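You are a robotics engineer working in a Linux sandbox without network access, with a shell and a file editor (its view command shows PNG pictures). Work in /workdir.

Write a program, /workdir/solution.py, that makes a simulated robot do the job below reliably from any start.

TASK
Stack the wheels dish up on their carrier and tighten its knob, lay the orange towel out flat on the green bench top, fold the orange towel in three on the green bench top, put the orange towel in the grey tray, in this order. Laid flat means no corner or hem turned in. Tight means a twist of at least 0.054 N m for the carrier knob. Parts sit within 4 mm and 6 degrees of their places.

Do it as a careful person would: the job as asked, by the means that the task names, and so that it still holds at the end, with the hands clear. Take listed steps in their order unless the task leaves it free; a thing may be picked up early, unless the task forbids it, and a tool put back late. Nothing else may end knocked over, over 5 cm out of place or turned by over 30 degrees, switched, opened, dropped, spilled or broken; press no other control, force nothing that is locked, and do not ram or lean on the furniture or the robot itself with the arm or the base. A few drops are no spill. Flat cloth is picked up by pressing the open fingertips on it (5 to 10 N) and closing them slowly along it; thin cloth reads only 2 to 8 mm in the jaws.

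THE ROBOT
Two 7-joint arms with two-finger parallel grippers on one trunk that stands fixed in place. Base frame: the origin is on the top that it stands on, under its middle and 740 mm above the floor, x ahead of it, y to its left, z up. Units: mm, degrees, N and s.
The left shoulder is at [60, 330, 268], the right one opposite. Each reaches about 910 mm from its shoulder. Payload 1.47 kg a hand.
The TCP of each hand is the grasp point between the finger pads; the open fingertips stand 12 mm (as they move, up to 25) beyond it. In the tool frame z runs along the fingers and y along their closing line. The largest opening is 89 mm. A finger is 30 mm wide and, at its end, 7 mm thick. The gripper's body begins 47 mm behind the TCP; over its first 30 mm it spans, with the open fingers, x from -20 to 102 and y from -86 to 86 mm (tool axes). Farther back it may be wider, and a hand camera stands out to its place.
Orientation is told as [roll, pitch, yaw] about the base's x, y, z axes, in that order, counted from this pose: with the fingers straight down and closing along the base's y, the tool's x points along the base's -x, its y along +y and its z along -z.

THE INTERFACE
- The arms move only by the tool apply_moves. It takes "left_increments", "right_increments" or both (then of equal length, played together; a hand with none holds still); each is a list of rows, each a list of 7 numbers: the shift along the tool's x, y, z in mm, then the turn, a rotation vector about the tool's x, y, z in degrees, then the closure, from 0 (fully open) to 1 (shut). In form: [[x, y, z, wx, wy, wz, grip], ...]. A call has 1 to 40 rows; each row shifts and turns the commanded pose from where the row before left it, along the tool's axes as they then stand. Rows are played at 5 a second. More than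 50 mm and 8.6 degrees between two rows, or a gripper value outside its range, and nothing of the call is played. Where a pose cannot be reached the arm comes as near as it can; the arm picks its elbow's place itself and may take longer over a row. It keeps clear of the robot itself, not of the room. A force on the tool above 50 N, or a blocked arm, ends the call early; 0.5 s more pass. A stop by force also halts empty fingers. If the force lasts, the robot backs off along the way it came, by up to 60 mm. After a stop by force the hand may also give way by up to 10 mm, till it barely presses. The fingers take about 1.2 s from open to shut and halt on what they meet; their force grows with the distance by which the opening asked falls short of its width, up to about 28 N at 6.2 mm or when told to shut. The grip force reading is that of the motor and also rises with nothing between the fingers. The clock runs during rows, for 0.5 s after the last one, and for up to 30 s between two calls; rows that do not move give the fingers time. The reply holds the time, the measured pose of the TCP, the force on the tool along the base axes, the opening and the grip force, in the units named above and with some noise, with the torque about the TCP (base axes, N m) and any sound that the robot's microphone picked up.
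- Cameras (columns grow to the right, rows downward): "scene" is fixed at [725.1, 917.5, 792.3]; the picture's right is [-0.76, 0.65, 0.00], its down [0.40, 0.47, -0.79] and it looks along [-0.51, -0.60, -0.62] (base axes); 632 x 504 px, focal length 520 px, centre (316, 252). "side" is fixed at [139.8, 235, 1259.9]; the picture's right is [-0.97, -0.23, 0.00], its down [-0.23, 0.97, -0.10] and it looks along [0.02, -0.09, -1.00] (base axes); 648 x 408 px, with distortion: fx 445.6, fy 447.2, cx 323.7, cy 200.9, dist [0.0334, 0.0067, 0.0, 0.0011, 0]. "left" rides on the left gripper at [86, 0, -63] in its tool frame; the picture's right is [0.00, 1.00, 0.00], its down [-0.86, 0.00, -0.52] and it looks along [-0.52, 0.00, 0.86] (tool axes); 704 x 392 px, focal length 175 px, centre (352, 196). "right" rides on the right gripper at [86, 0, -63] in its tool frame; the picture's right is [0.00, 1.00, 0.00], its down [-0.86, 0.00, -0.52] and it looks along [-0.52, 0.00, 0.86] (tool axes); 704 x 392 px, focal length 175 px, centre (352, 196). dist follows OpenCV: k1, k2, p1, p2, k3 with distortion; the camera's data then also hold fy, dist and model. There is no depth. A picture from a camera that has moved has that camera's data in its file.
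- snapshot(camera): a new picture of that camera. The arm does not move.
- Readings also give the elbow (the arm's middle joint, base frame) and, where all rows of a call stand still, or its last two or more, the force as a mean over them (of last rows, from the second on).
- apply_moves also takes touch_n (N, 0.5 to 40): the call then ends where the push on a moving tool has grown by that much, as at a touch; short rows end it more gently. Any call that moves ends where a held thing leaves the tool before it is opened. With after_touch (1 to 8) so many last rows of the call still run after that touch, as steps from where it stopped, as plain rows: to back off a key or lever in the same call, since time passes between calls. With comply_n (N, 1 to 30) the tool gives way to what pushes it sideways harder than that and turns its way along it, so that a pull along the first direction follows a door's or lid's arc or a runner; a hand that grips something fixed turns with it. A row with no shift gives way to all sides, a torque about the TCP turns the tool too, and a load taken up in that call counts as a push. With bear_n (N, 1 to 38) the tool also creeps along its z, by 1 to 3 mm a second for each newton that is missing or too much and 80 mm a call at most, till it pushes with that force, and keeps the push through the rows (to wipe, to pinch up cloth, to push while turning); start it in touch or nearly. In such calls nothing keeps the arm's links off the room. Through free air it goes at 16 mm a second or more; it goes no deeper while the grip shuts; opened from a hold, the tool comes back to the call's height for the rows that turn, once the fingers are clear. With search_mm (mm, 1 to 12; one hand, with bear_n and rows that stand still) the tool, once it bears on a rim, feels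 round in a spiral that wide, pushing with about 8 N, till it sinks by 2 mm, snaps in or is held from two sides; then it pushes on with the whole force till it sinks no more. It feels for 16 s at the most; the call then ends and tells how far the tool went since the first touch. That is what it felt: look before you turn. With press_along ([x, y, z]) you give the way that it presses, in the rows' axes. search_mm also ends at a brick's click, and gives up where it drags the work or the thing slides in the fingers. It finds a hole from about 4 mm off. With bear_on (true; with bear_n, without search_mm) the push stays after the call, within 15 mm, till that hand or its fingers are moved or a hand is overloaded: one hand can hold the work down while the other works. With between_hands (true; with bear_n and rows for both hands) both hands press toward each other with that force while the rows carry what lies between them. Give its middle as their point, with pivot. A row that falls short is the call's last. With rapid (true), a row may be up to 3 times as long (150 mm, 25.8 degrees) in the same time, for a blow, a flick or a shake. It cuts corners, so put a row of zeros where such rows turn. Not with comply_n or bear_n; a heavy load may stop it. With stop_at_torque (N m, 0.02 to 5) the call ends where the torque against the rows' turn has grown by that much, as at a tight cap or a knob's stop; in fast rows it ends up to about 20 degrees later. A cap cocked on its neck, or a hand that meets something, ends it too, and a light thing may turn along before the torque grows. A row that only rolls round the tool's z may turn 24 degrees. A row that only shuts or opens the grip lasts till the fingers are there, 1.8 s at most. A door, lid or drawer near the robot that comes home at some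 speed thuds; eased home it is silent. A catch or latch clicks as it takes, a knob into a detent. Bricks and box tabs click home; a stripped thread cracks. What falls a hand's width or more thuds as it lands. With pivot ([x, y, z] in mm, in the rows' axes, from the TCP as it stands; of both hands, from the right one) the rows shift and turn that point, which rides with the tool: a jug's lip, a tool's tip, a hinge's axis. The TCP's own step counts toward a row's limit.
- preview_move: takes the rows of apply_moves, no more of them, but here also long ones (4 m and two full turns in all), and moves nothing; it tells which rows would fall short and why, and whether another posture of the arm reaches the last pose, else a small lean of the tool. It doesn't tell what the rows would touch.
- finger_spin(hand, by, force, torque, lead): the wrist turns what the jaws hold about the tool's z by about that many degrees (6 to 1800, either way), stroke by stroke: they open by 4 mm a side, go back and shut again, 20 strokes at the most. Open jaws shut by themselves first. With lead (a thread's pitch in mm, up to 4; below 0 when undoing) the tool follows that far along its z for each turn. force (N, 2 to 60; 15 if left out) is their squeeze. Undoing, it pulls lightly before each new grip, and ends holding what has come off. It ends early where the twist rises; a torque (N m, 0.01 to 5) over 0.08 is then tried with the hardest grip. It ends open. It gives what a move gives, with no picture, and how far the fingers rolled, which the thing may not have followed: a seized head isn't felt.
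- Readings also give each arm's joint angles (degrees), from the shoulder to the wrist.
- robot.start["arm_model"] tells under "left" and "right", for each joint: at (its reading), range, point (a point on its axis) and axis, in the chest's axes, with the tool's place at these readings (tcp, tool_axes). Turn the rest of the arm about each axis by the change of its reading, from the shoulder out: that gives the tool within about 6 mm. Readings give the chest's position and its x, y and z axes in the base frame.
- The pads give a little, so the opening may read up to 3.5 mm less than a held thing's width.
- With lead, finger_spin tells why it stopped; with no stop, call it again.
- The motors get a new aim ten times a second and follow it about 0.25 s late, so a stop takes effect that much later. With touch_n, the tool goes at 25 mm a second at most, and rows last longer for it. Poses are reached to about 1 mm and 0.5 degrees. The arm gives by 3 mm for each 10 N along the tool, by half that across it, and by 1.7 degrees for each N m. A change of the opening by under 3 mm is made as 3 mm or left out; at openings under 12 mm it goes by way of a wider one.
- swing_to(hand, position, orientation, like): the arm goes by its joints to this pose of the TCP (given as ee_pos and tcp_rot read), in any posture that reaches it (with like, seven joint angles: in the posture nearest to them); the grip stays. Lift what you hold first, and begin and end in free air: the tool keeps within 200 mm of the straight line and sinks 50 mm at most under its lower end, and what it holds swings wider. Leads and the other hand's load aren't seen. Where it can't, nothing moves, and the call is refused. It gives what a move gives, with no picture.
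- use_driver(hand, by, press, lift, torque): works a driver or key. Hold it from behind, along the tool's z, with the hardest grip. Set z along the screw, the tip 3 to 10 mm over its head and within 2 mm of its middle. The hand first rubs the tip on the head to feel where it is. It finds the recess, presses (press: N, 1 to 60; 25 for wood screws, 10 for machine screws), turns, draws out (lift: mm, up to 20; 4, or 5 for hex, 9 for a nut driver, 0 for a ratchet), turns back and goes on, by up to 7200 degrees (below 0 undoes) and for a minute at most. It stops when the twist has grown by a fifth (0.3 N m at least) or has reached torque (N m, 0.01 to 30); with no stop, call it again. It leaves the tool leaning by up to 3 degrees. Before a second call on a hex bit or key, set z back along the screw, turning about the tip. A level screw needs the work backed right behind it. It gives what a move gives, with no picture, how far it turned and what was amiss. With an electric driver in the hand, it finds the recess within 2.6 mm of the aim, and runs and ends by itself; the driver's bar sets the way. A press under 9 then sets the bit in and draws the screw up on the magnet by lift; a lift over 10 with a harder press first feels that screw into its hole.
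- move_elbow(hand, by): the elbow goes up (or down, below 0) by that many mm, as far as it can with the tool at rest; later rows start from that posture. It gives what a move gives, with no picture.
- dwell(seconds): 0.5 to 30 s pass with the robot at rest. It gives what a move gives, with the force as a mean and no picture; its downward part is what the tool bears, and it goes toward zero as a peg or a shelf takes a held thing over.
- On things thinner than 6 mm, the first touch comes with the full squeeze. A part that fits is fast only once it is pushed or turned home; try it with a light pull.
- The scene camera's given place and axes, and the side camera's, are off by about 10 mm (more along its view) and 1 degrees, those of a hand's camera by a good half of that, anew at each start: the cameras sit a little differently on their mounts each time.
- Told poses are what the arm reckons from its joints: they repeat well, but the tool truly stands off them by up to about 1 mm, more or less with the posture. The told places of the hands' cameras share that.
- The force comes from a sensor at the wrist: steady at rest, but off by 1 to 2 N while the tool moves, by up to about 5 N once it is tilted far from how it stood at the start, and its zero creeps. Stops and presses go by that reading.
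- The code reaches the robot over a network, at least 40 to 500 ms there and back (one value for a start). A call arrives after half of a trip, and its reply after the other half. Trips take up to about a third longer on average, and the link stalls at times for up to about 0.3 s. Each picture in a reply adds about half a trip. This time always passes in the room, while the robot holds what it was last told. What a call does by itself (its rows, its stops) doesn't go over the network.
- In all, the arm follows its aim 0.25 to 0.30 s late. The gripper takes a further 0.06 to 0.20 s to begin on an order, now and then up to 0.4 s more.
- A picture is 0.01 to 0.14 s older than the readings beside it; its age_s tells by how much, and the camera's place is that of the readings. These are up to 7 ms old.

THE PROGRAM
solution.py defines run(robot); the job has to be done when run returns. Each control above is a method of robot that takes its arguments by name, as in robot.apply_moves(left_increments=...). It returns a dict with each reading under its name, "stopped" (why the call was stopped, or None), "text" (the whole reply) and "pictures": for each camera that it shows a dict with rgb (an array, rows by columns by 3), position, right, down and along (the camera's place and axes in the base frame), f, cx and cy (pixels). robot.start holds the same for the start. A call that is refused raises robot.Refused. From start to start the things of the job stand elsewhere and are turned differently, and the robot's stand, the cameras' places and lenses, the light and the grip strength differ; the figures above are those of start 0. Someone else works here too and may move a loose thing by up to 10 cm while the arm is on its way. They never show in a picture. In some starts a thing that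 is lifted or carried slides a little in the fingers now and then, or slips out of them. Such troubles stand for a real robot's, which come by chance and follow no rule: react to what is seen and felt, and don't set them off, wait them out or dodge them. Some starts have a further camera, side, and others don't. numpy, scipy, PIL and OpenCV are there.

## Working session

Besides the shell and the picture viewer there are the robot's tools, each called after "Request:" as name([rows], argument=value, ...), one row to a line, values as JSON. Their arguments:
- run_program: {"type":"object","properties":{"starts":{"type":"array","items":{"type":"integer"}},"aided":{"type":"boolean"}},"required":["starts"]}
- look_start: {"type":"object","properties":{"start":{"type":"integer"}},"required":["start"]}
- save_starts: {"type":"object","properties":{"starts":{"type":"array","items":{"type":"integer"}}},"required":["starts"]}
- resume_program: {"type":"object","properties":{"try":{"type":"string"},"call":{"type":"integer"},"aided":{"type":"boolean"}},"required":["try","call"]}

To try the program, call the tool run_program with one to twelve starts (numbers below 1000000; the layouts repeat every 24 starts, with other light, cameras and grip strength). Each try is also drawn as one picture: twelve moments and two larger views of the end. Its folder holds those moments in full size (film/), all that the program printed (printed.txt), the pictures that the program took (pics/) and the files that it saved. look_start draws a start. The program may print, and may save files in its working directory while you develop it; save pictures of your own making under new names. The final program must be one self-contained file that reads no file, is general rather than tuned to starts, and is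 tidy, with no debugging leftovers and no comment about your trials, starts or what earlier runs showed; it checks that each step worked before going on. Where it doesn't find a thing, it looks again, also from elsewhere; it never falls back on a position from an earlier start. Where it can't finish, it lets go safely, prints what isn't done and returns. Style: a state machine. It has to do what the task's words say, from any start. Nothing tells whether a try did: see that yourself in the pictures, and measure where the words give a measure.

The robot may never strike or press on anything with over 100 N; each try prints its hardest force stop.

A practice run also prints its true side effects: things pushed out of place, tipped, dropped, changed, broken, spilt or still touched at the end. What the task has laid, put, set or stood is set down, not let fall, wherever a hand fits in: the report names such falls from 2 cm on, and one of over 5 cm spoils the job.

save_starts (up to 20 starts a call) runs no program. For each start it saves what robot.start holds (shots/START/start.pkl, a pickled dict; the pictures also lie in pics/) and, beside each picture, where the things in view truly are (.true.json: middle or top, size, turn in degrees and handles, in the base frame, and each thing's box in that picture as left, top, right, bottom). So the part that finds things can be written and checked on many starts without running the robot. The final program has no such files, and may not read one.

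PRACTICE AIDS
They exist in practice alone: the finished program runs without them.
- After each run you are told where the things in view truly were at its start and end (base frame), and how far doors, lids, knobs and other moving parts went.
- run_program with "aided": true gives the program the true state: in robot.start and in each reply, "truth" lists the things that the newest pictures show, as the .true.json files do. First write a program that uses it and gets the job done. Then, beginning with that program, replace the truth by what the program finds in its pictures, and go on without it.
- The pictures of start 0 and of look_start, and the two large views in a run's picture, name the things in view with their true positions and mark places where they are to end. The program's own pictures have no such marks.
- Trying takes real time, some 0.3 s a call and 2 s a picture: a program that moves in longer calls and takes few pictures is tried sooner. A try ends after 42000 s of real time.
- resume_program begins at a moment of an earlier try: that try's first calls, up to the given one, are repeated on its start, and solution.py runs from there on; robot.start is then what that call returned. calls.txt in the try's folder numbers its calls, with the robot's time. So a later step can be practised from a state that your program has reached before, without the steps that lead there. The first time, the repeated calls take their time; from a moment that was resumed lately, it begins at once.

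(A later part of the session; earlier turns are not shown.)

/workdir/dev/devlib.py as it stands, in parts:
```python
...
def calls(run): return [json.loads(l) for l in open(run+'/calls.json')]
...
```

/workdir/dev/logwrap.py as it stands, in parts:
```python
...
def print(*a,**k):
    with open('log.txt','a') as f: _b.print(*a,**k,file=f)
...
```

Request:
run_program(starts=[0,1,3,5,8,10,12,14,16,17,18,19], aided=true)

```text
start 0: the program ran to its end; ended at 285 s after 148 calls; force stops 0; side effects: none; picture: runs/005_start0/film.png
truly, at the start (base frame, mm): wheel carrier middle [357.0, 259.0, 64.0], turned -33.0 degrees; dish wheel middle [477.0, 326.0, 13.0], turned -72.0 degrees; dish wheel middle [444.0, 480.0, 13.0], turned -39.0 degrees; dish wheel middle [180.0, 527.0, 13.0], turned -99.0 degrees; dish wheel middle [217.0, 365.0, 13.0], turned -43.0 degrees; carrier knob middle [368.0, 480.0, 9.0], turned 125.0 degrees; orange towel middle [328.0, -2.0, 16.0], its own corners [[314.0, -66.0, 1.0], [235.0, -38.0, 1.0], [436.0, 109.0, 1.0], [444.0, -60.0, 22.0]], 34% lying open; green bench top top [180.0, 80.0, 0.0], turned 90.0 degrees; grey tray top [319.0, -248.0, 4.0], turned 117.0 degrees; grey tray middle [319.0, -248.0, 13.0], turned 117.0 degrees
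truly, at the end (base frame, mm): wheel carrier middle [356.0, 257.0, 64.0], turned -161.0 degrees; dish wheel middle [355.0, 258.0, 27.0], turned 131.0 degrees; dish wheel middle [355.0, 258.0, 79.0], turned -169.0 degrees; dish wheel middle [356.0, 258.0, 105.0], turned 133.0 degrees; dish wheel middle [356.0, 258.0, 53.0], turned -173.0 degrees; carrier knob middle [356.0, 257.0, 130.0], turned -26.0 degrees; orange towel middle [328.0, -2.0, 16.0], its own corners [[314.0, -66.0, 1.0], [235.0, -38.0, 1.0], [436.0, 109.0, 1.0], [444.0, -60.0, 22.0]], 34% lying open; green bench top top [180.0, 80.0, 0.0], turned 90.0 degrees; grey tray top [319.0, -248.0, 4.0], turned 117.0 degrees

start 1: the program ran to its end; ended at 233 s after 208 calls; force stops 0; side effects: none; picture: runs/005_start1/film.png
truly, at the start (base frame, mm): wheel carrier middle [231.0, -99.0, 64.0], turned -47.0 degrees; dish wheel middle [333.0, 155.0, 13.0], turned 85.0 degrees; dish wheel middle [434.0, 123.0, 13.0], turned -82.0 degrees; dish wheel middle [215.0, 229.0, 13.0], turned -97.0 degrees; dish wheel middle [295.0, 25.0, 13.0], turned 66.0 degrees; carrier knob middle [103.0, 29.0, 9.0], turned -46.0 degrees; orange towel middle [263.0, -284.0, 16.0], its own corners [[250.0, -377.0, 1.0], [193.0, -308.0, 1.0], [409.0, -216.0, 1.0], [299.0, -373.0, 1.0]], 32% lying open; green bench top top [180.0, -220.0, 0.0], turned 90.0 degrees; grey tray top [206.0, -526.0, 4.0], turned 98.0 degrees; grey tray middle [206.0, -526.0, 13.0], turned 98.0 degrees
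truly, at the end (base frame, mm): wheel carrier middle [231.0, -99.0, 64.0], turned -47.0 degrees; dish wheel middle [199.0, 198.0, 27.0], turned 90.0 degrees; dish wheel middle [434.0, 123.0, 13.0], turned -82.0 degrees; dish wheel middle [218.0, 235.0, 13.0], turned -100.0 degrees; dish wheel middle [231.0, -99.0, 27.0], turned 65.0 degrees; carrier knob middle [103.0, 29.0, 9.0], turned -46.0 degrees; orange towel middle [263.0, -284.0, 16.0], its own corners [[250.0, -377.0, 1.0], [193.0, -308.0, 1.0], [409.0, -216.0, 1.0], [299.0, -373.0, 1.0]], 32% lying open; green bench top top [180.0, -220.0, 0.0], turned 90.0 degrees; grey tray top [206.0, -526.0, 4.0], turned 98.0 degrees; grey tray middle [206.0, -526.0, 13.0], turned 98.0 degrees

start 3: the program ran to its end; ended at 663 s after 394 calls; force stops 0; side effects: rw wheel3 is still touched; picture: runs/005_start3/film.png
truly, at the start (base frame, mm): wheel carrier middle [136.0, 75.0, 64.0], turned 125.0 degrees; dish wheel middle [290.0, -54.0, 13.0], turned -165.0 degrees; dish wheel middle [440.0, 162.0, 13.0], turned 128.0 degrees; dish wheel middle [336.0, 91.0, 13.0], turned -127.0 degrees; dish wheel middle [218.0, 235.0, 13.0], turned -35.0 degrees; carrier knob middle [103.0, -84.0, 9.0], turned 60.0 degrees; orange towel middle [332.0, -292.0, 14.0], its own corners [[269.0, -350.0, 1.0], [234.0, -283.0, 1.0], [490.0, -277.0, 3.0], [382.0, -424.0, 1.0]], 42% lying open; green bench top top [180.0, -220.0, 0.0], turned 90.0 degrees; grey tray top [286.0, -557.0, 4.0], turned 69.0 degrees; grey tray middle [286.0, -557.0, 13.0], turned 69.0 degrees
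truly, at the end (base frame, mm): wheel carrier middle [135.0, 76.0, 64.0], turned 125.0 degrees; dish wheel middle [134.0, 76.0, 27.0], turned -160.0 degrees; dish wheel middle [375.0, 43.0, 13.0], turned 64.0 degrees; dish wheel middle [145.0, 75.0, 109.0], turned -7.0 degrees; dish wheel middle [278.0, 641.0, 242.0], turned 56.0 degrees; carrier knob middle [103.0, -84.0, 9.0], turned 60.0 degrees; orange towel middle [332.0, -292.0, 14.0], its own corners [[269.0, -350.0, 1.0], [234.0, -283.0, 1.0], [490.0, -277.0, 3.0], [382.0, -424.0, 1.0]], 42% lying open; green bench top top [180.0, -220.0, 0.0], turned 90.0 degrees; grey tray top [286.0, -557.0, 4.0], turned 69.0 degrees; grey tray middle [286.0, -557.0, 13.0], turned 69.0 degrees

start 5: the program ran to its end; ended at 532 s after 347 calls; force stops 0; side effects: none; picture: runs/005_start5/film.png
truly, at the start (base frame, mm): wheel carrier middle [421.0, 409.0, 64.0], turned -72.0 degrees; dish wheel middle [337.0, 256.0, 13.0], turned 129.0 degrees; dish wheel middle [221.0, 279.0, 13.0], turned 64.0 degrees; dish wheel middle [182.0, 510.0, 13.0], turned 72.0 degrees; dish wheel middle [312.0, 375.0, 13.0], turned -167.0 degrees; carrier knob middle [88.0, 449.0, 9.0], turned -161.0 degrees; orange towel middle [314.0, 24.0, 16.0], its own corners [[259.0, -72.0, 1.0], [225.0, 41.0, 1.0], [433.0, 25.0, 2.0], [372.0, -93.0, 12.0]], 36% lying open; green bench top top [180.0, 80.0, 0.0], turned 90.0 degrees; grey tray top [326.0, -213.0, 4.0], turned 78.0 degrees; grey tray middle [326.0, -213.0, 13.0], turned 78.0 degrees
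truly, at the end (base frame, mm): wheel carrier middle [420.0, 409.0, 64.0], turned -72.0 degrees; dish wheel middle [420.0, 409.0, 27.0], turned 128.0 degrees; dish wheel middle [420.0, 409.0, 105.0], turned 64.0 degrees; dish wheel middle [421.0, 409.0, 79.0], turned 72.0 degrees; dish wheel middle [420.0, 409.0, 53.0], turned -137.0 degrees; carrier knob middle [231.0, 240.0, 9.0], turned -170.0 degrees; orange towel middle [314.0, 24.0, 16.0], its own corners [[259.0, -72.0, 1.0], [225.0, 41.0, 1.0], [433.0, 25.0, 2.0], [372.0, -93.0, 12.0]], 36% lying open; green bench top top [180.0, 80.0, 0.0], turned 90.0 degrees; grey tray top [326.0, -213.0, 4.0], turned 78.0 degrees

start 8: the program ran to its end; ended at 676 s after 421 calls; force stops 0; side effects: none; picture: runs/005_start8/film.png
truly, at the start (base frame, mm): wheel carrier middle [385.0, 269.0, 64.0], turned 102.0 degrees; dish wheel middle [173.0, 243.0, 13.0], turned -146.0 degrees; dish wheel middle [397.0, 411.0, 13.0], turned -78.0 degrees; dish wheel middle [203.0, 357.0, 13.0], turned 71.0 degrees; dish wheel middle [274.0, 103.0, 13.0], turned -97.0 degrees; carrier knob middle [153.0, 171.0, 9.0], turned -180.0 degrees; orange towel middle [339.0, -73.0, 14.0], its own corners [[258.0, -155.0, 4.0], [234.0, -62.0, 1.0], [480.0, -51.0, 1.0], [414.0, -189.0, 1.0]], 43% lying open; green bench top top [180.0, -20.0, 0.0], turned 90.0 degrees; grey tray top [332.0, -366.0, 4.0], turned 82.0 degrees; grey tray middle [332.0, -366.0, 13.0], turned 82.0 degrees
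truly, at the end (base frame, mm):

start 10: the program ran to its end; ended at 370 s after 158 calls; force stops 0; side effects: none; picture: runs/005_start10/film.png
truly, at the start (base frame, mm): wheel carrier middle [314.0, -74.0, 64.0], turned 18.0 degrees; dish wheel middle [460.0, -14.0, 13.0], turned -151.0 degrees; dish wheel middle [161.0, 174.0, 13.0], turned -10.0 degrees; dish wheel middle [311.0, 78.0, 13.0], turned -50.0 degrees; dish wheel middle [83.0, 80.0, 13.0], turned 122.0 degrees; carrier knob middle [406.0, 182.0, 9.0], turned -40.0 degrees; orange towel middle [340.0, -302.0, 17.0], its own corners [[316.0, -372.0, 1.0], [247.0, -277.0, 1.0], [495.0, -272.0, 1.0], [403.0, -429.0, 14.0]], 36% lying open; green bench top top [180.0, -220.0, 0.0], turned 90.0 degrees; grey tray top [308.0, -615.0, 4.0], turned 111.0 degrees; grey tray middle [308.0, -615.0, 13.0], turned 111.0 degrees
truly, at the end (base frame, mm): wheel carrier middle [313.0, -75.0, 64.0], turned -104.0 degrees; dish wheel middle [314.0, -74.0, 53.0], turned 83.0 degrees; dish wheel middle [313.0, -75.0, 79.0], turned -132.0 degrees; dish wheel middle [313.0, -74.0, 27.0], turned -121.0 degrees; dish wheel middle [313.0, -75.0, 105.0], turned 5.0 degrees; carrier knob middle [313.0, -75.0, 126.0], turned 55.0 degrees; orange towel middle [340.0, -302.0, 17.0], its own corners [[316.0, -372.0, 1.0], [247.0, -277.0, 1.0], [495.0, -272.0, 1.0], [403.0, -429.0, 14.0]], 36% lying open; green bench top top [180.0, -220.0, 0.0], turned 90.0 degrees; grey tray top [308.0, -615.0, 4.0], turned 111.0 degrees; grey tray middle [308.0, -615.0, 13.0], turned 111.0 degrees

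start 12: the program ran to its end; ended at 931 s after 504 calls; force stops 0; side effects: pressed on wally- with the arm or base; picture: runs/005_start12/film.png
truly, at the start (base frame, mm): wheel carrier middle [103.0, -188.0, 64.0], turned 147.0 degrees; dish wheel middle [487.0, 12.0, 13.0], turned 143.0 degrees; dish wheel middle [351.0, 277.0, 13.0], turned 60.0 degrees; dish wheel middle [467.0, 113.0, 13.0], turned 1.0 degrees; dish wheel middle [203.0, 97.0, 13.0], turned -126.0 degrees; carrier knob middle [321.0, -97.0, 9.0], turned -14.0 degrees; orange towel middle [350.0, -281.0, 14.0], its own corners [[249.0, -380.0, 1.0], [257.0, -306.0, 1.0], [497.0, -196.0, 1.0], [455.0, -385.0, 1.0]], 43% lying open; green bench top top [180.0, -220.0, 0.0], turned 90.0 degrees; grey tray top [204.0, -606.0, 4.0], turned 105.0 degrees; grey tray middle [204.0, -606.0, 13.0], turned 105.0 degrees
truly, at the end (base frame, mm): wheel carrier middle [103.0, -188.0, 64.0], turned 147.0 degrees; dish wheel middle [213.0, 253.0, 13.0], turned 105.0 degrees; dish wheel middle [330.0, 21.0, 13.0], turned 45.0 degrees; dish wheel middle [469.0, 111.0, 13.0], turned 0.0 degrees; dish wheel middle [203.0, 97.0, 13.0], turned -126.0 degrees; carrier knob middle [321.0, -97.0, 9.0], turned -14.0 degrees; orange towel middle [350.0, -281.0, 14.0], its own corners [[249.0, -380.0, 1.0], [257.0, -306.0, 1.0], [497.0, -196.0, 1.0], [455.0, -385.0, 1.0]], 43% lying open; green bench top top [180.0, -220.0, 0.0], turned 90.0 degrees; grey tray top [204.0, -606.0, 4.0], turned 105.0 degrees; grey tray middle [204.0, -606.0, 13.0], turned 105.0 degrees

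start 14: the program ran to its end; ended at 455 s after 164 calls; force stops 0; side effects: none; picture: runs/005_start14/film.png
truly, at the start (base frame, mm): wheel carrier middle [204.0, -80.0, 64.0], turned 125.0 degrees; dish wheel middle [389.0, 33.0, 13.0], turned -143.0 degrees; dish wheel middle [485.0, 49.0, 13.0], turned 61.0 degrees; dish wheel middle [103.0, 46.0, 13.0], turned 128.0 degrees; dish wheel middle [202.0, 193.0, 13.0], turned 82.0 degrees; carrier knob middle [350.0, 205.0, 9.0], turned 18.0 degrees; orange towel middle [266.0, -286.0, 15.0], its own corners [[221.0, -344.0, 1.0], [170.0, -252.0, 1.0], [435.0, -252.0, 1.0], [299.0, -427.0, 1.0]], 42% lying open; green bench top top [180.0, -220.0, 0.0], turned 90.0 degrees; grey tray top [302.0, -621.0, 4.0], turned 63.0 degrees; grey tray middle [302.0, -621.0, 13.0], turned 63.0 degrees
truly, at the end (base frame, mm): wheel carrier middle [206.0, -80.0, 64.0], turned 54.0 degrees; dish wheel middle [206.0, -81.0, 53.0], turned 121.0 degrees; dish wheel middle [205.0, -80.0, 27.0], turned 48.0 degrees; dish wheel middle [205.0, -80.0, 105.0], turned 29.0 degrees; dish wheel middle [206.0, -80.0, 79.0], turned -15.0 degrees; carrier knob middle [206.0, -80.0, 126.0], turned -11.0 degrees; orange towel middle [266.0, -286.0, 15.0], its own corners [[221.0, -344.0, 1.0], [170.0, -252.0, 1.0], [435.0, -252.0, 1.0], [299.0, -427.0, 1.0]], 42% lying open; green bench top top [180.0, -220.0, 0.0], turned 90.0 degrees; grey tray top [302.0, -621.0, 4.0], turned 63.0 degrees; grey tray middle [302.0, -621.0, 13.0], turned 63.0 degrees

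start 16: the program ran to its end; ended at 516 s after 210 calls; force stops 0; side effects: none; picture: runs/005_start16/film.png
truly, at the start (base frame, mm): wheel carrier middle [274.0, 118.0, 64.0], turned 174.0 degrees; dish wheel middle [376.0, 146.0, 13.0], turned 117.0 degrees; dish wheel middle [111.0, 148.0, 13.0], turned 115.0 degrees; dish wheel middle [391.0, 258.0, 13.0], turned 171.0 degrees; dish wheel middle [235.0, 271.0, 13.0], turned 29.0 degrees; carrier knob middle [305.0, 295.0, 9.0], turned -177.0 degrees; orange towel middle [272.0, -52.0, 18.0], its own corners [[221.0, -162.0, 23.0], [183.0, -71.0, 1.0], [388.0, 66.0, 1.0], [327.0, -77.0, 3.0]], 38% lying open; green bench top top [180.0, -20.0, 0.0], turned 90.0 degrees; grey tray top [336.0, -381.0, 4.0], turned 94.0 degrees; grey tray middle [336.0, -381.0, 13.0], turned 94.0 degrees
truly, at the end (base frame, mm): wheel carrier middle [273.0, 119.0, 64.0], turned 104.0 degrees; dish wheel middle [273.0, 119.0, 27.0], turned 46.0 degrees; dish wheel middle [273.0, 119.0, 105.0], turned 46.0 degrees; dish wheel middle [273.0, 119.0, 79.0], turned 98.0 degrees; dish wheel middle [273.0, 119.0, 53.0], turned -58.0 degrees; carrier knob middle [273.0, 119.0, 126.0], turned -91.0 degrees; orange towel middle [272.0, -52.0, 18.0], its own corners [[221.0, -162.0, 23.0], [183.0, -71.0, 1.0], [388.0, 66.0, 1.0], [327.0, -77.0, 3.0]], 38% lying open; green bench top top [180.0, -20.0, 0.0], turned 90.0 degrees; grey tray top [336.0, -381.0, 4.0], turned 94.0 degrees; grey tray middle [336.0, -381.0, 13.0], turned 94.0 degrees

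start 17: the program crashed; ended at 533 s after 257 calls; force stops 0; side effects: none; picture: runs/005_start17/film.png
truly, at the start (base frame, mm): wheel carrier middle [243.0, 199.0, 64.0], turned -69.0 degrees; dish wheel middle [124.0, 443.0, 13.0], turned 173.0 degrees; dish wheel middle [435.0, 227.0, 13.0], turned 37.0 degrees; dish wheel middle [260.0, 397.0, 13.0], turned 84.0 degrees; dish wheel middle [351.0, 328.0, 13.0], turned 2.0 degrees; carrier knob middle [138.0, 192.0, 9.0], turned -94.0 degrees; orange towel middle [278.0, -47.0, 19.0], its own corners [[225.0, -120.0, 1.0], [178.0, -27.0, 1.0], [440.0, -18.0, 1.0], [314.0, -175.0, 30.0]], 35% lying open; green bench top top [180.0, -20.0, 0.0], turned 90.0 degrees; grey tray top [329.0, -264.0, 4.0], turned 96.0 degrees; grey tray middle [329.0, -264.0, 13.0], turned 96.0 degrees
truly, at the end (base frame, mm): wheel carrier middle [241.0, 201.0, 64.0], turned -65.0 degrees; dish wheel middle [240.0, 201.0, 105.0], turned 160.0 degrees; dish wheel middle [241.0, 201.0, 53.0], turned 44.0 degrees; dish wheel middle [240.0, 201.0, 79.0], turned 87.0 degrees; dish wheel middle [241.0, 201.0, 27.0], turned 4.0 degrees; carrier knob middle [138.0, 192.0, 9.0], turned -94.0 degrees; orange towel middle [278.0, -47.0, 19.0], its own corners [[225.0, -120.0, 1.0], [178.0, -27.0, 1.0], [440.0, -18.0, 1.0], [314.0, -175.0, 30.0]], 35% lying open; green bench top top [180.0, -20.0, 0.0], turned 90.0 degrees; grey tray top [329.0, -264.0, 4.0], turned 96.0 degrees
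Traceback (most recent call last):
  File "solution.py", line 1192, in run
    try: _run(_Logged(robot))
         ~~~~^^^^^^^^^^^^^^^^
  File "solution.py", line 1174, in run
    Job(robot).run()
    ~~~~~~~~~~~~~~^^
  File "solution.py", line 1170, in run
    self.cell.go({})
    ~~~~~~~~~~~~^^^^
  File "solution.py", line 741, in go
    self.arms.travel({**idle, **goals}, self.blocks(), **how)
    ~~~~~~~~~~~~~~~~^^^^^^^^^^^^^^^^^^^^^^^^^^^^^^^^^^^^^^^^^
  File "solution.py", line 390, in travel
    raise Setback(f"the {hand} arm fell short of its goal")
<run_path>.Setback: the right arm fell short of its goal

start 18: the program ran to its end; ended at 331 s after 249 calls; force stops 0; side effects: none; picture: runs/005_start18/film.png
truly, at the start (base frame, mm): wheel carrier middle [250.0, 306.0, 64.0], turned 151.0 degrees; dish wheel middle [448.0, 382.0, 13.0], turned 97.0 degrees; dish wheel middle [445.0, 555.0, 13.0], turned 169.0 degrees; dish wheel middle [417.0, 466.0, 13.0], turned -106.0 degrees; dish wheel middle [151.0, 604.0, 13.0], turned -32.0 degrees; carrier knob middle [154.0, 419.0, 9.0], turned -125.0 degrees; orange towel middle [358.0, 129.0, 13.0], its own corners [[251.0, 24.0, 1.0], [254.0, 136.0, 1.0], [518.0, 213.0, 1.0], [425.0, 101.0, 26.0]], 42% lying open; green bench top top [180.0, 180.0, 0.0], turned 90.0 degrees; grey tray top [264.0, -128.0, 4.0], turned 94.0 degrees; grey tray middle [264.0, -128.0, 13.0], turned 94.0 degrees
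truly, at the end (base frame, mm): wheel carrier middle [248.0, 304.0, 64.0], turned 151.0 degrees; dish wheel middle [448.0, 382.0, 13.0], turned 97.0 degrees; dish wheel middle [249.0, 304.0, 27.0], turned 160.0 degrees; dish wheel middle [450.0, 390.0, 39.0], turned -106.0 degrees; dish wheel middle [248.0, 304.0, 53.0], turned -70.0 degrees; carrier knob middle [154.0, 419.0, 9.0], turned -125.0 degrees; orange towel middle [358.0, 129.0, 13.0], its own corners [[251.0, 24.0, 1.0], [254.0, 136.0, 1.0], [518.0, 213.0, 1.0], [425.0, 101.0, 26.0]], 42% lying open; green bench top top [180.0, 180.0, 0.0], turned 90.0 degrees; grey tray top [264.0, -128.0, 4.0], turned 94.0 degrees

start 19: the program ran to its end; ended at 433 s after 256 calls; force stops 0; side effects: none; picture: runs/005_start19/film.png
truly, at the start (base frame, mm): wheel carrier middle [271.0, 59.0, 64.0], turned 132.0 degrees; dish wheel middle [511.0, 117.0, 13.0], turned 156.0 degrees; dish wheel middle [313.0, 324.0, 13.0], turned 135.0 degrees; dish wheel middle [115.0, 223.0, 13.0], turned 29.0 degrees; dish wheel middle [400.0, 27.0, 13.0], turned 126.0 degrees; carrier knob middle [215.0, 162.0, 9.0], turned -162.0 degrees; orange towel middle [361.0, -149.0, 16.0], its own corners [[301.0, -225.0, 1.0], [275.0, -125.0, 1.0], [490.0, -141.0, 2.0], [407.0, -275.0, 1.0]], 40% lying open; green bench top top [180.0, -120.0, 0.0], turned 90.0 degrees; grey tray top [245.0, -521.0, 4.0], turned 95.0 degrees; grey tray middle [245.0, -521.0, 13.0], turned 95.0 degrees
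truly, at the end (base frame, mm): wheel carrier middle [270.0, 59.0, 64.0], turned 132.0 degrees; dish wheel middle [270.0, 59.0, 53.0], turned -175.0 degrees; dish wheel middle [212.0, 158.0, 23.0], turned 120.0 degrees; dish wheel middle [271.0, 59.0, 79.0], turned 29.0 degrees; dish wheel middle [270.0, 59.0, 27.0], turned 126.0 degrees; carrier knob middle [234.0, 151.0, 9.0], turned 171.0 degrees; orange towel middle [361.0, -149.0, 16.0], its own corners [[301.0, -225.0, 1.0], [275.0, -125.0, 1.0], [490.0, -141.0, 2.0], [407.0, -275.0, 1.0]], 40% lying open; green bench top top [180.0, -120.0, 0.0], turned 90.0 degrees; grey tray top [245.0, -521.0, 4.0], turned 95.0 degrees; grey tray middle [245.0, -521.0, 13.0], turned 95.0 degrees
```

```bash
cd /workdir && cat > dev/brief.py <<'EOF'
import sys,glob,re,os,json
for d in sorted(glob.glob(f'/workdir/runs/{sys.argv[1]}*'),key=lambda d:int(re.search(r'start(\d+)',d).group(1))):
    if not os.path.exists(d+'/log.txt'): continue
    o=[]
    for l in open(d+'/log.txt'):
        w=l.split()
        if not w: continue
        if w[0]=='DEV' and w[1].isupper(): o.append(''.join(x[0]+x[1].lower() for x in w[1].split('_'))+w[2])
        elif w[0]=='DEV' and w[1]=='slid': o.append('s%.1f'%float(w[2]))
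        elif w[0]=='DEV': 
            if len(sys.argv)>3: o.append('{'+' '.join(w[1:])[:150]+'}')
        else: o.append('['+l.strip()[:110]+']')
    last=json.loads(open(d+'/calls.json').readlines()[-1])
    print(os.path.basename(d),'wall',last['wall'],' '.join(o)[:int(sys.argv[2]) if len(sys.argv)>2 else 900]); print()
EOF
python3 dev/brief.py 005 750
```

```text
005_start0 wall 1594.3 Su0 ChCa22 PiPa24 PiPa26 PiPa28 BrOvRo35 s1.5 ThWh38 ChCa42 PiPa44 BrOvRo53 s1.2 ThWh57 ChCa62 PiPa64 BrOvRo73 s0.3 ThWh78 ChCa81 PiPa83 BrOvRo92 s0.3 ThWh97 ChCa100 PiPa102 BrOvRo109 s0.7 StKn112 TiKn140 ChCa143 ChTo145

005_start1 wall 830.6 Su0 ChCa22 [CHECK_CARRIER: the carrier is not where it was] Su26 ChCa32 PiPa34 BrOvRo41 s0.3 ThWh46 ChCa50 PiPa52 BrOvRo60 [BRING_OVER_ROD: stopped in row 7 (left hand): the arm was blocked (upper arm on something outside); the comman] Su63 ChCa69 PiPa71 PiPa76 PiPa81 PiPa88 PiPa95 PiPa102 PiPa109 PiPa116 PiPa122 PiPa129 PiPa134 PiPa139 PiPa144 PiPa149 PiPa155 PiPa160 PiPa167 PiPa173 PiPa180 PiPa186 PiPa193 PiPa200

005_start3 wall 2523.0 Su0 ChCa22 PiPa24 BrOvRo33 s2.9 SeAs35 [SET_ASIDE: stopped in row 6 (left hand): the arm was blocked; the commanded pose is now the measured one] Su38 ChCa44 PiPa46 PiPa48 PiPa50 BrOvRo59 s0.6 SeAs61 PiPa65 BrOvRo72 s0.3 SeAs74 PiPa78 BrOvRo85 s0.5 SeAs87 PiPa91 BrOvRo100 s0.3 SeAs102 PiPa106 BrOvRo114 s0.4 SeAs116 PiPa120 BrOvRo129 s0.6 SeAs131 PiPa135 BrOvRo142 s0.5 SeAs144 PiPa148 BrOvRo157 s0.4 SeAs159 PiPa163 BrOvRo172 s0.4 SeAs174 PiPa178 BrOvRo187 s0.4 SeAs189 PiPa193 BrOvRo202 s0.4 SeAs204 PiPa208 BrOvRo217 [BRING_OVER_ROD: stopped in row 1 (left hand): the held thing left the tool; the commanded pose is now the meas] Su220 ChCa226 PiPa228 BrOvRo235 s0.7 SeAs237 PiPa241 BrOvRo250 s0.8 SeAs252 PiPa256 BrOvRo265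 s1.0 BrOvRo267 s0.6 Br

005_start5 wall 2066.1 Su0 ChCa22 PiPa24 BrOvRo32 s0.3 ThWh37 ChCa41 PiPa43 BrOvRo51 s5.5 SeAs53 PiPa57 BrOvRo64 s0.6 ThWh69 ChCa73 PiPa75 BrOvRo84 s0.4 ThWh89 ChCa93 PiPa95 BrOvRo104 s1.9 ThWh107 ChCa111 PiPa113 SeAs120 PiPa124 SeAs132 PiPa136 SeAs145 PiPa149 SeAs158 PiPa162 SeAs169 PiPa173 SeAs180 PiPa184 SeAs193 PiPa197 SeAs205 PiPa209 SeAs218 PiPa222 SeAs229 PiPa233 SeAs241 PiPa245 SeAs254 PiPa258 SeAs267 PiPa271 SeAs280 PiPa284 SeAs293 PiPa297 SeAs305 PiPa309 SeAs317 PiPa321 SeAs329 PiPa333 SeAs342

005_start8 wall 2802.7 Su0 ChCa22 PiPa24 BrOvRo31 s2.4 ThWh36 SeAs41 PiPa45 BrOvRo53 s3.7 SeAs55 PiPa59 BrOvRo66 s3.5 SeAs68 PiPa72 BrOvRo80 s3.6 SeAs82 PiPa86 BrOvRo95 s2.9 SeAs97 PiPa101 BrOvRo108 s3.0 SeAs110 PiPa114 BrOvRo121 s3.3 SeAs123 PiPa127 BrOvRo136 s3.4 SeAs138 PiPa142 BrOvRo149 s3.7 SeAs151 PiPa155 BrOvRo164 s3.1 SeAs166 PiPa170 BrOvRo179 s3.6 SeAs181 PiPa185 BrOvRo192 s4.1 SeAs194 PiPa198 BrOvRo207 s3.2 SeAs209 PiPa213 BrOvRo222 s3.3 SeAs224 PiPa228 BrOvRo235 s3.5 SeAs237 PiPa241 BrOvRo250 s2.5 SeAs252 [SET_ASIDE: stopped in row 6 (left hand): the held thing left the tool; the commanded pose is now the measured ] Su255 ChCa269 PiPa271 BrOvRo278 s0.2 ThWh283 ChCa287 PiPa289 BrOvRo297 s0.6 ThWh302 ChCa306 PiPa308 PiPa310 BrOvRo319 [BRING_OVER_ROD: sto

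005_start10 wall 1780.0 Su0 ChCa22 PiPa24 BrOvRo31 s9.6 SeAs33 PiPa37 BrOvRo46 s0.2 ThWh50 ChCa54 PiPa56 BrOvRo65 s5.6 SeAs67 PiPa71 BrOvRo78 s0.1 ThWh81 ChCa86 PiPa88 BrOvRo96 s0.2 ThWh101 ChCa105 PiPa107 BrOvRo116 s0.8 ThWh119 ChCa123 PiPa125 BrOvRo133 s0.5 StKn136 TiKn140 ChCa143 TiKn145 ChCa153 ChTo155

005_start12 wall 3777.6 Su0 ChCa22 PiPa24 BrOvRo33 s1.1 ThWh38 SeAs42 PiPa46 BrOvRo53 s0.4 ThWh58 SeAs62 PiPa66 BrOvRo75 s1.2 ThWh78 SeAs82 PiPa86 BrOvRo95 s0.7 ThWh98 SeAs102 PiPa106 BrOvRo113 s2.5 ThWh118 SeAs122 PiPa126 BrOvRo135 s0.6 ThWh139 SeAs143 PiPa147 BrOvRo155 s0.5 SeAs157 PiPa161 BrOvRo170 s0.5 SeAs172 PiPa176 BrOvRo185 s0.4 ThWh190 SeAs194 PiPa198 BrOvRo207 s0.9 SeAs209 PiPa213 BrOvRo222 s2.9 SeAs224 PiPa228 BrOvRo237 s2.5 ThWh242 SeAs246 PiPa250 BrOvRo259 s0.6 ThWh264 SeAs268 PiPa272 BrOvRo281 s1.3 ThWh286 SeAs290 PiPa294 BrOvRo303 s0.8 ThWh306 SeAs310 PiPa314 BrOvRo321 s0.9 ThWh324 SeAs328 PiPa332 BrOvRo339 s0.9 ThWh343 SeAs347 PiPa351 BrOvRo360 s1.0 ThWh365 SeAs369 PiPa373 BrOvRo380 s0.7 ThWh384 SeAs388 PiPa392 BrOvRo401 s0.8 ThWh405 SeAs409 PiPa41

005_start14 wall 2278.3 Su0 ChCa22 PiPa24 BrOvRo33 s0.2 BrOvRo35 s0.1 ThWh40 ChCa44 PiPa46 BrOvRo55 s0.0 ThWh59 ChCa63 PiPa65 BrOvRo74 s0.4 ThWh77 ChCa80 PiPa82 BrOvRo89 s0.7 ThWh92 ChCa96 PiPa98 BrOvRo107 s0.9 StKn110 TiKn138 ChCa141 TiKn143 ChCa149 TiKn151 ChCa159 ChTo161

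005_start16 wall 2428.8 Su0 [SURVEY: stopped in row 6 (left hand): the arm was blocked (upper arm on something outside); the commanded pose] Su9 ChCa32 PiPa34 BrOvRo41 [BRING_OVER_ROD: stopped in row 9 (left hand): the held thing left the tool; the commanded pose is now the meas] Su44 ChCa50 PiPa52 BrOvRo61 s0.4 ThWh66 ChCa70 PiPa72 BrOvRo81 s0.3 ThWh84 SeAs88 PiPa92 BrOvRo101 s0.1 ThWh105 ChCa109 PiPa111 BrOvRo120 s0.1 ThWh125 SeAs129 PiPa133 BrOvRo142 s0.2 ThWh147 ChCa151 PiPa153 BrOvRo162 s0.1 ThWh166 ChCa170 PiPa172 BrOvRo179 s0.6 StKn184 TiKn192 ChCa195 TiKn197 ChCa205 ChTo207

005_start17 wall 1933.7 Su0 ChCa23 PiPa25 BrOvRo32 s0.6 ThWh37 ChCa41 PiPa43 BrOvRo50 s0.2 ThWh53 ChCa58 PiPa60 BrOvRo69 s0.2 ThWh74 ChCa77 PiPa79 BrOvRo88 s0.4 ThWh91 ChCa94 PiPa96 [PICK_PART: the right arm fell short of its goal] Su100 ChCa106 PiPa108 [PICK_PART: the right arm fell short of its goal] Su112 [SURVEY: the left arm fell short of its goal] Su118 ChCa124 PiPa126 [PICK_PART: the right arm fell short of its goal] Su130 ChCa136 PiPa138 [PICK_PART: the right arm fell short of its goal] Su142 ChCa148 PiPa150 [PICK_PART: the right arm fell short of its goal] Su154 ChCa160 PiPa162 [PICK_PART: the right arm fell short of its goal] Su166 ChCa172 PiPa174 [PICK_PART: the right arm fell short of its goal] Su178 ChCa184 PiPa186 [PICK_PART: the right arm fell short

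005_start18 wall 1227.6 Su0 ChCa22 PiPa24 BrOvRo32 s0.7 ThWh37 ChCa41 [CHECK_CARRIER: the carrier is not where it was] Su45 ChCa59 PiPa61 [PICK_PART: the wheel is not where it was] Su65 ChCa79 PiPa81 BrOvRo88 s0.4 ThWh93 ChCa98 PiPa100 BrOvRo109 s0.5 ThWh112 ChCa116 [CHECK_CARRIER: no loose wheel is in view] Su120 ChCa126 [CHECK_CARRIER: no loose wheel is in view] Su130 ChCa136 PiPa138 [PICK_PART: the wheel is not where it was] Su142 ChCa148 [CHECK_CARRIER: no loose wheel is in view] Su152 ChCa158 [CHECK_CARRIER: no loose wheel is in view] Su162 ChCa168 PiPa170 [PICK_PART: the wheel is not where it was] Su174 ChCa180 [CHECK_CARRIER: no loose wheel is in view] Su184 ChCa190 [CHECK_CARRIER: no loose wheel is in view] Su194 ChCa200 PiPa202 [PICK_PART: the wheel is no

005_start19 wall 1571.7 Su0 ChCa22 PiPa24 BrOvRo32 s1.0 ThWh36 ChCa40 PiPa42 BrOvRo51 s5.6 SeAs53 PiPa57 BrOvRo65 s1.9 ThWh69 ChCa73 PiPa75 BrOvRo83 s5.4 SeAs85 [SET_ASIDE: stopped in row 6 (left hand): the arm was blocked (upper arm on something outside); the commanded p] Su88 ChCa94 PiPa96 [PICK_PART: stopped in row 2 (left hand): the arm was blocked (upper arm on something outside); the commanded p] Su99 ChCa105 PiPa107 [PICK_PART: the right arm fell short of its goal] Su110 ChCa116 PiPa118 BrOvRo126 s0.2 ThWh131 ChCa135 [CHECK_CARRIER: no loose wheel is in view] Su139 ChCa145 PiPa147 [PICK_PART: the wheel is not where it was] Su151 ChCa157 [CHECK_CARRIER: no loose wheel is in view] Su161 ChCa167 [CHECK_CARRIER: no loose wheel is in view] Su171 ChCa177 [CHECK_C
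```

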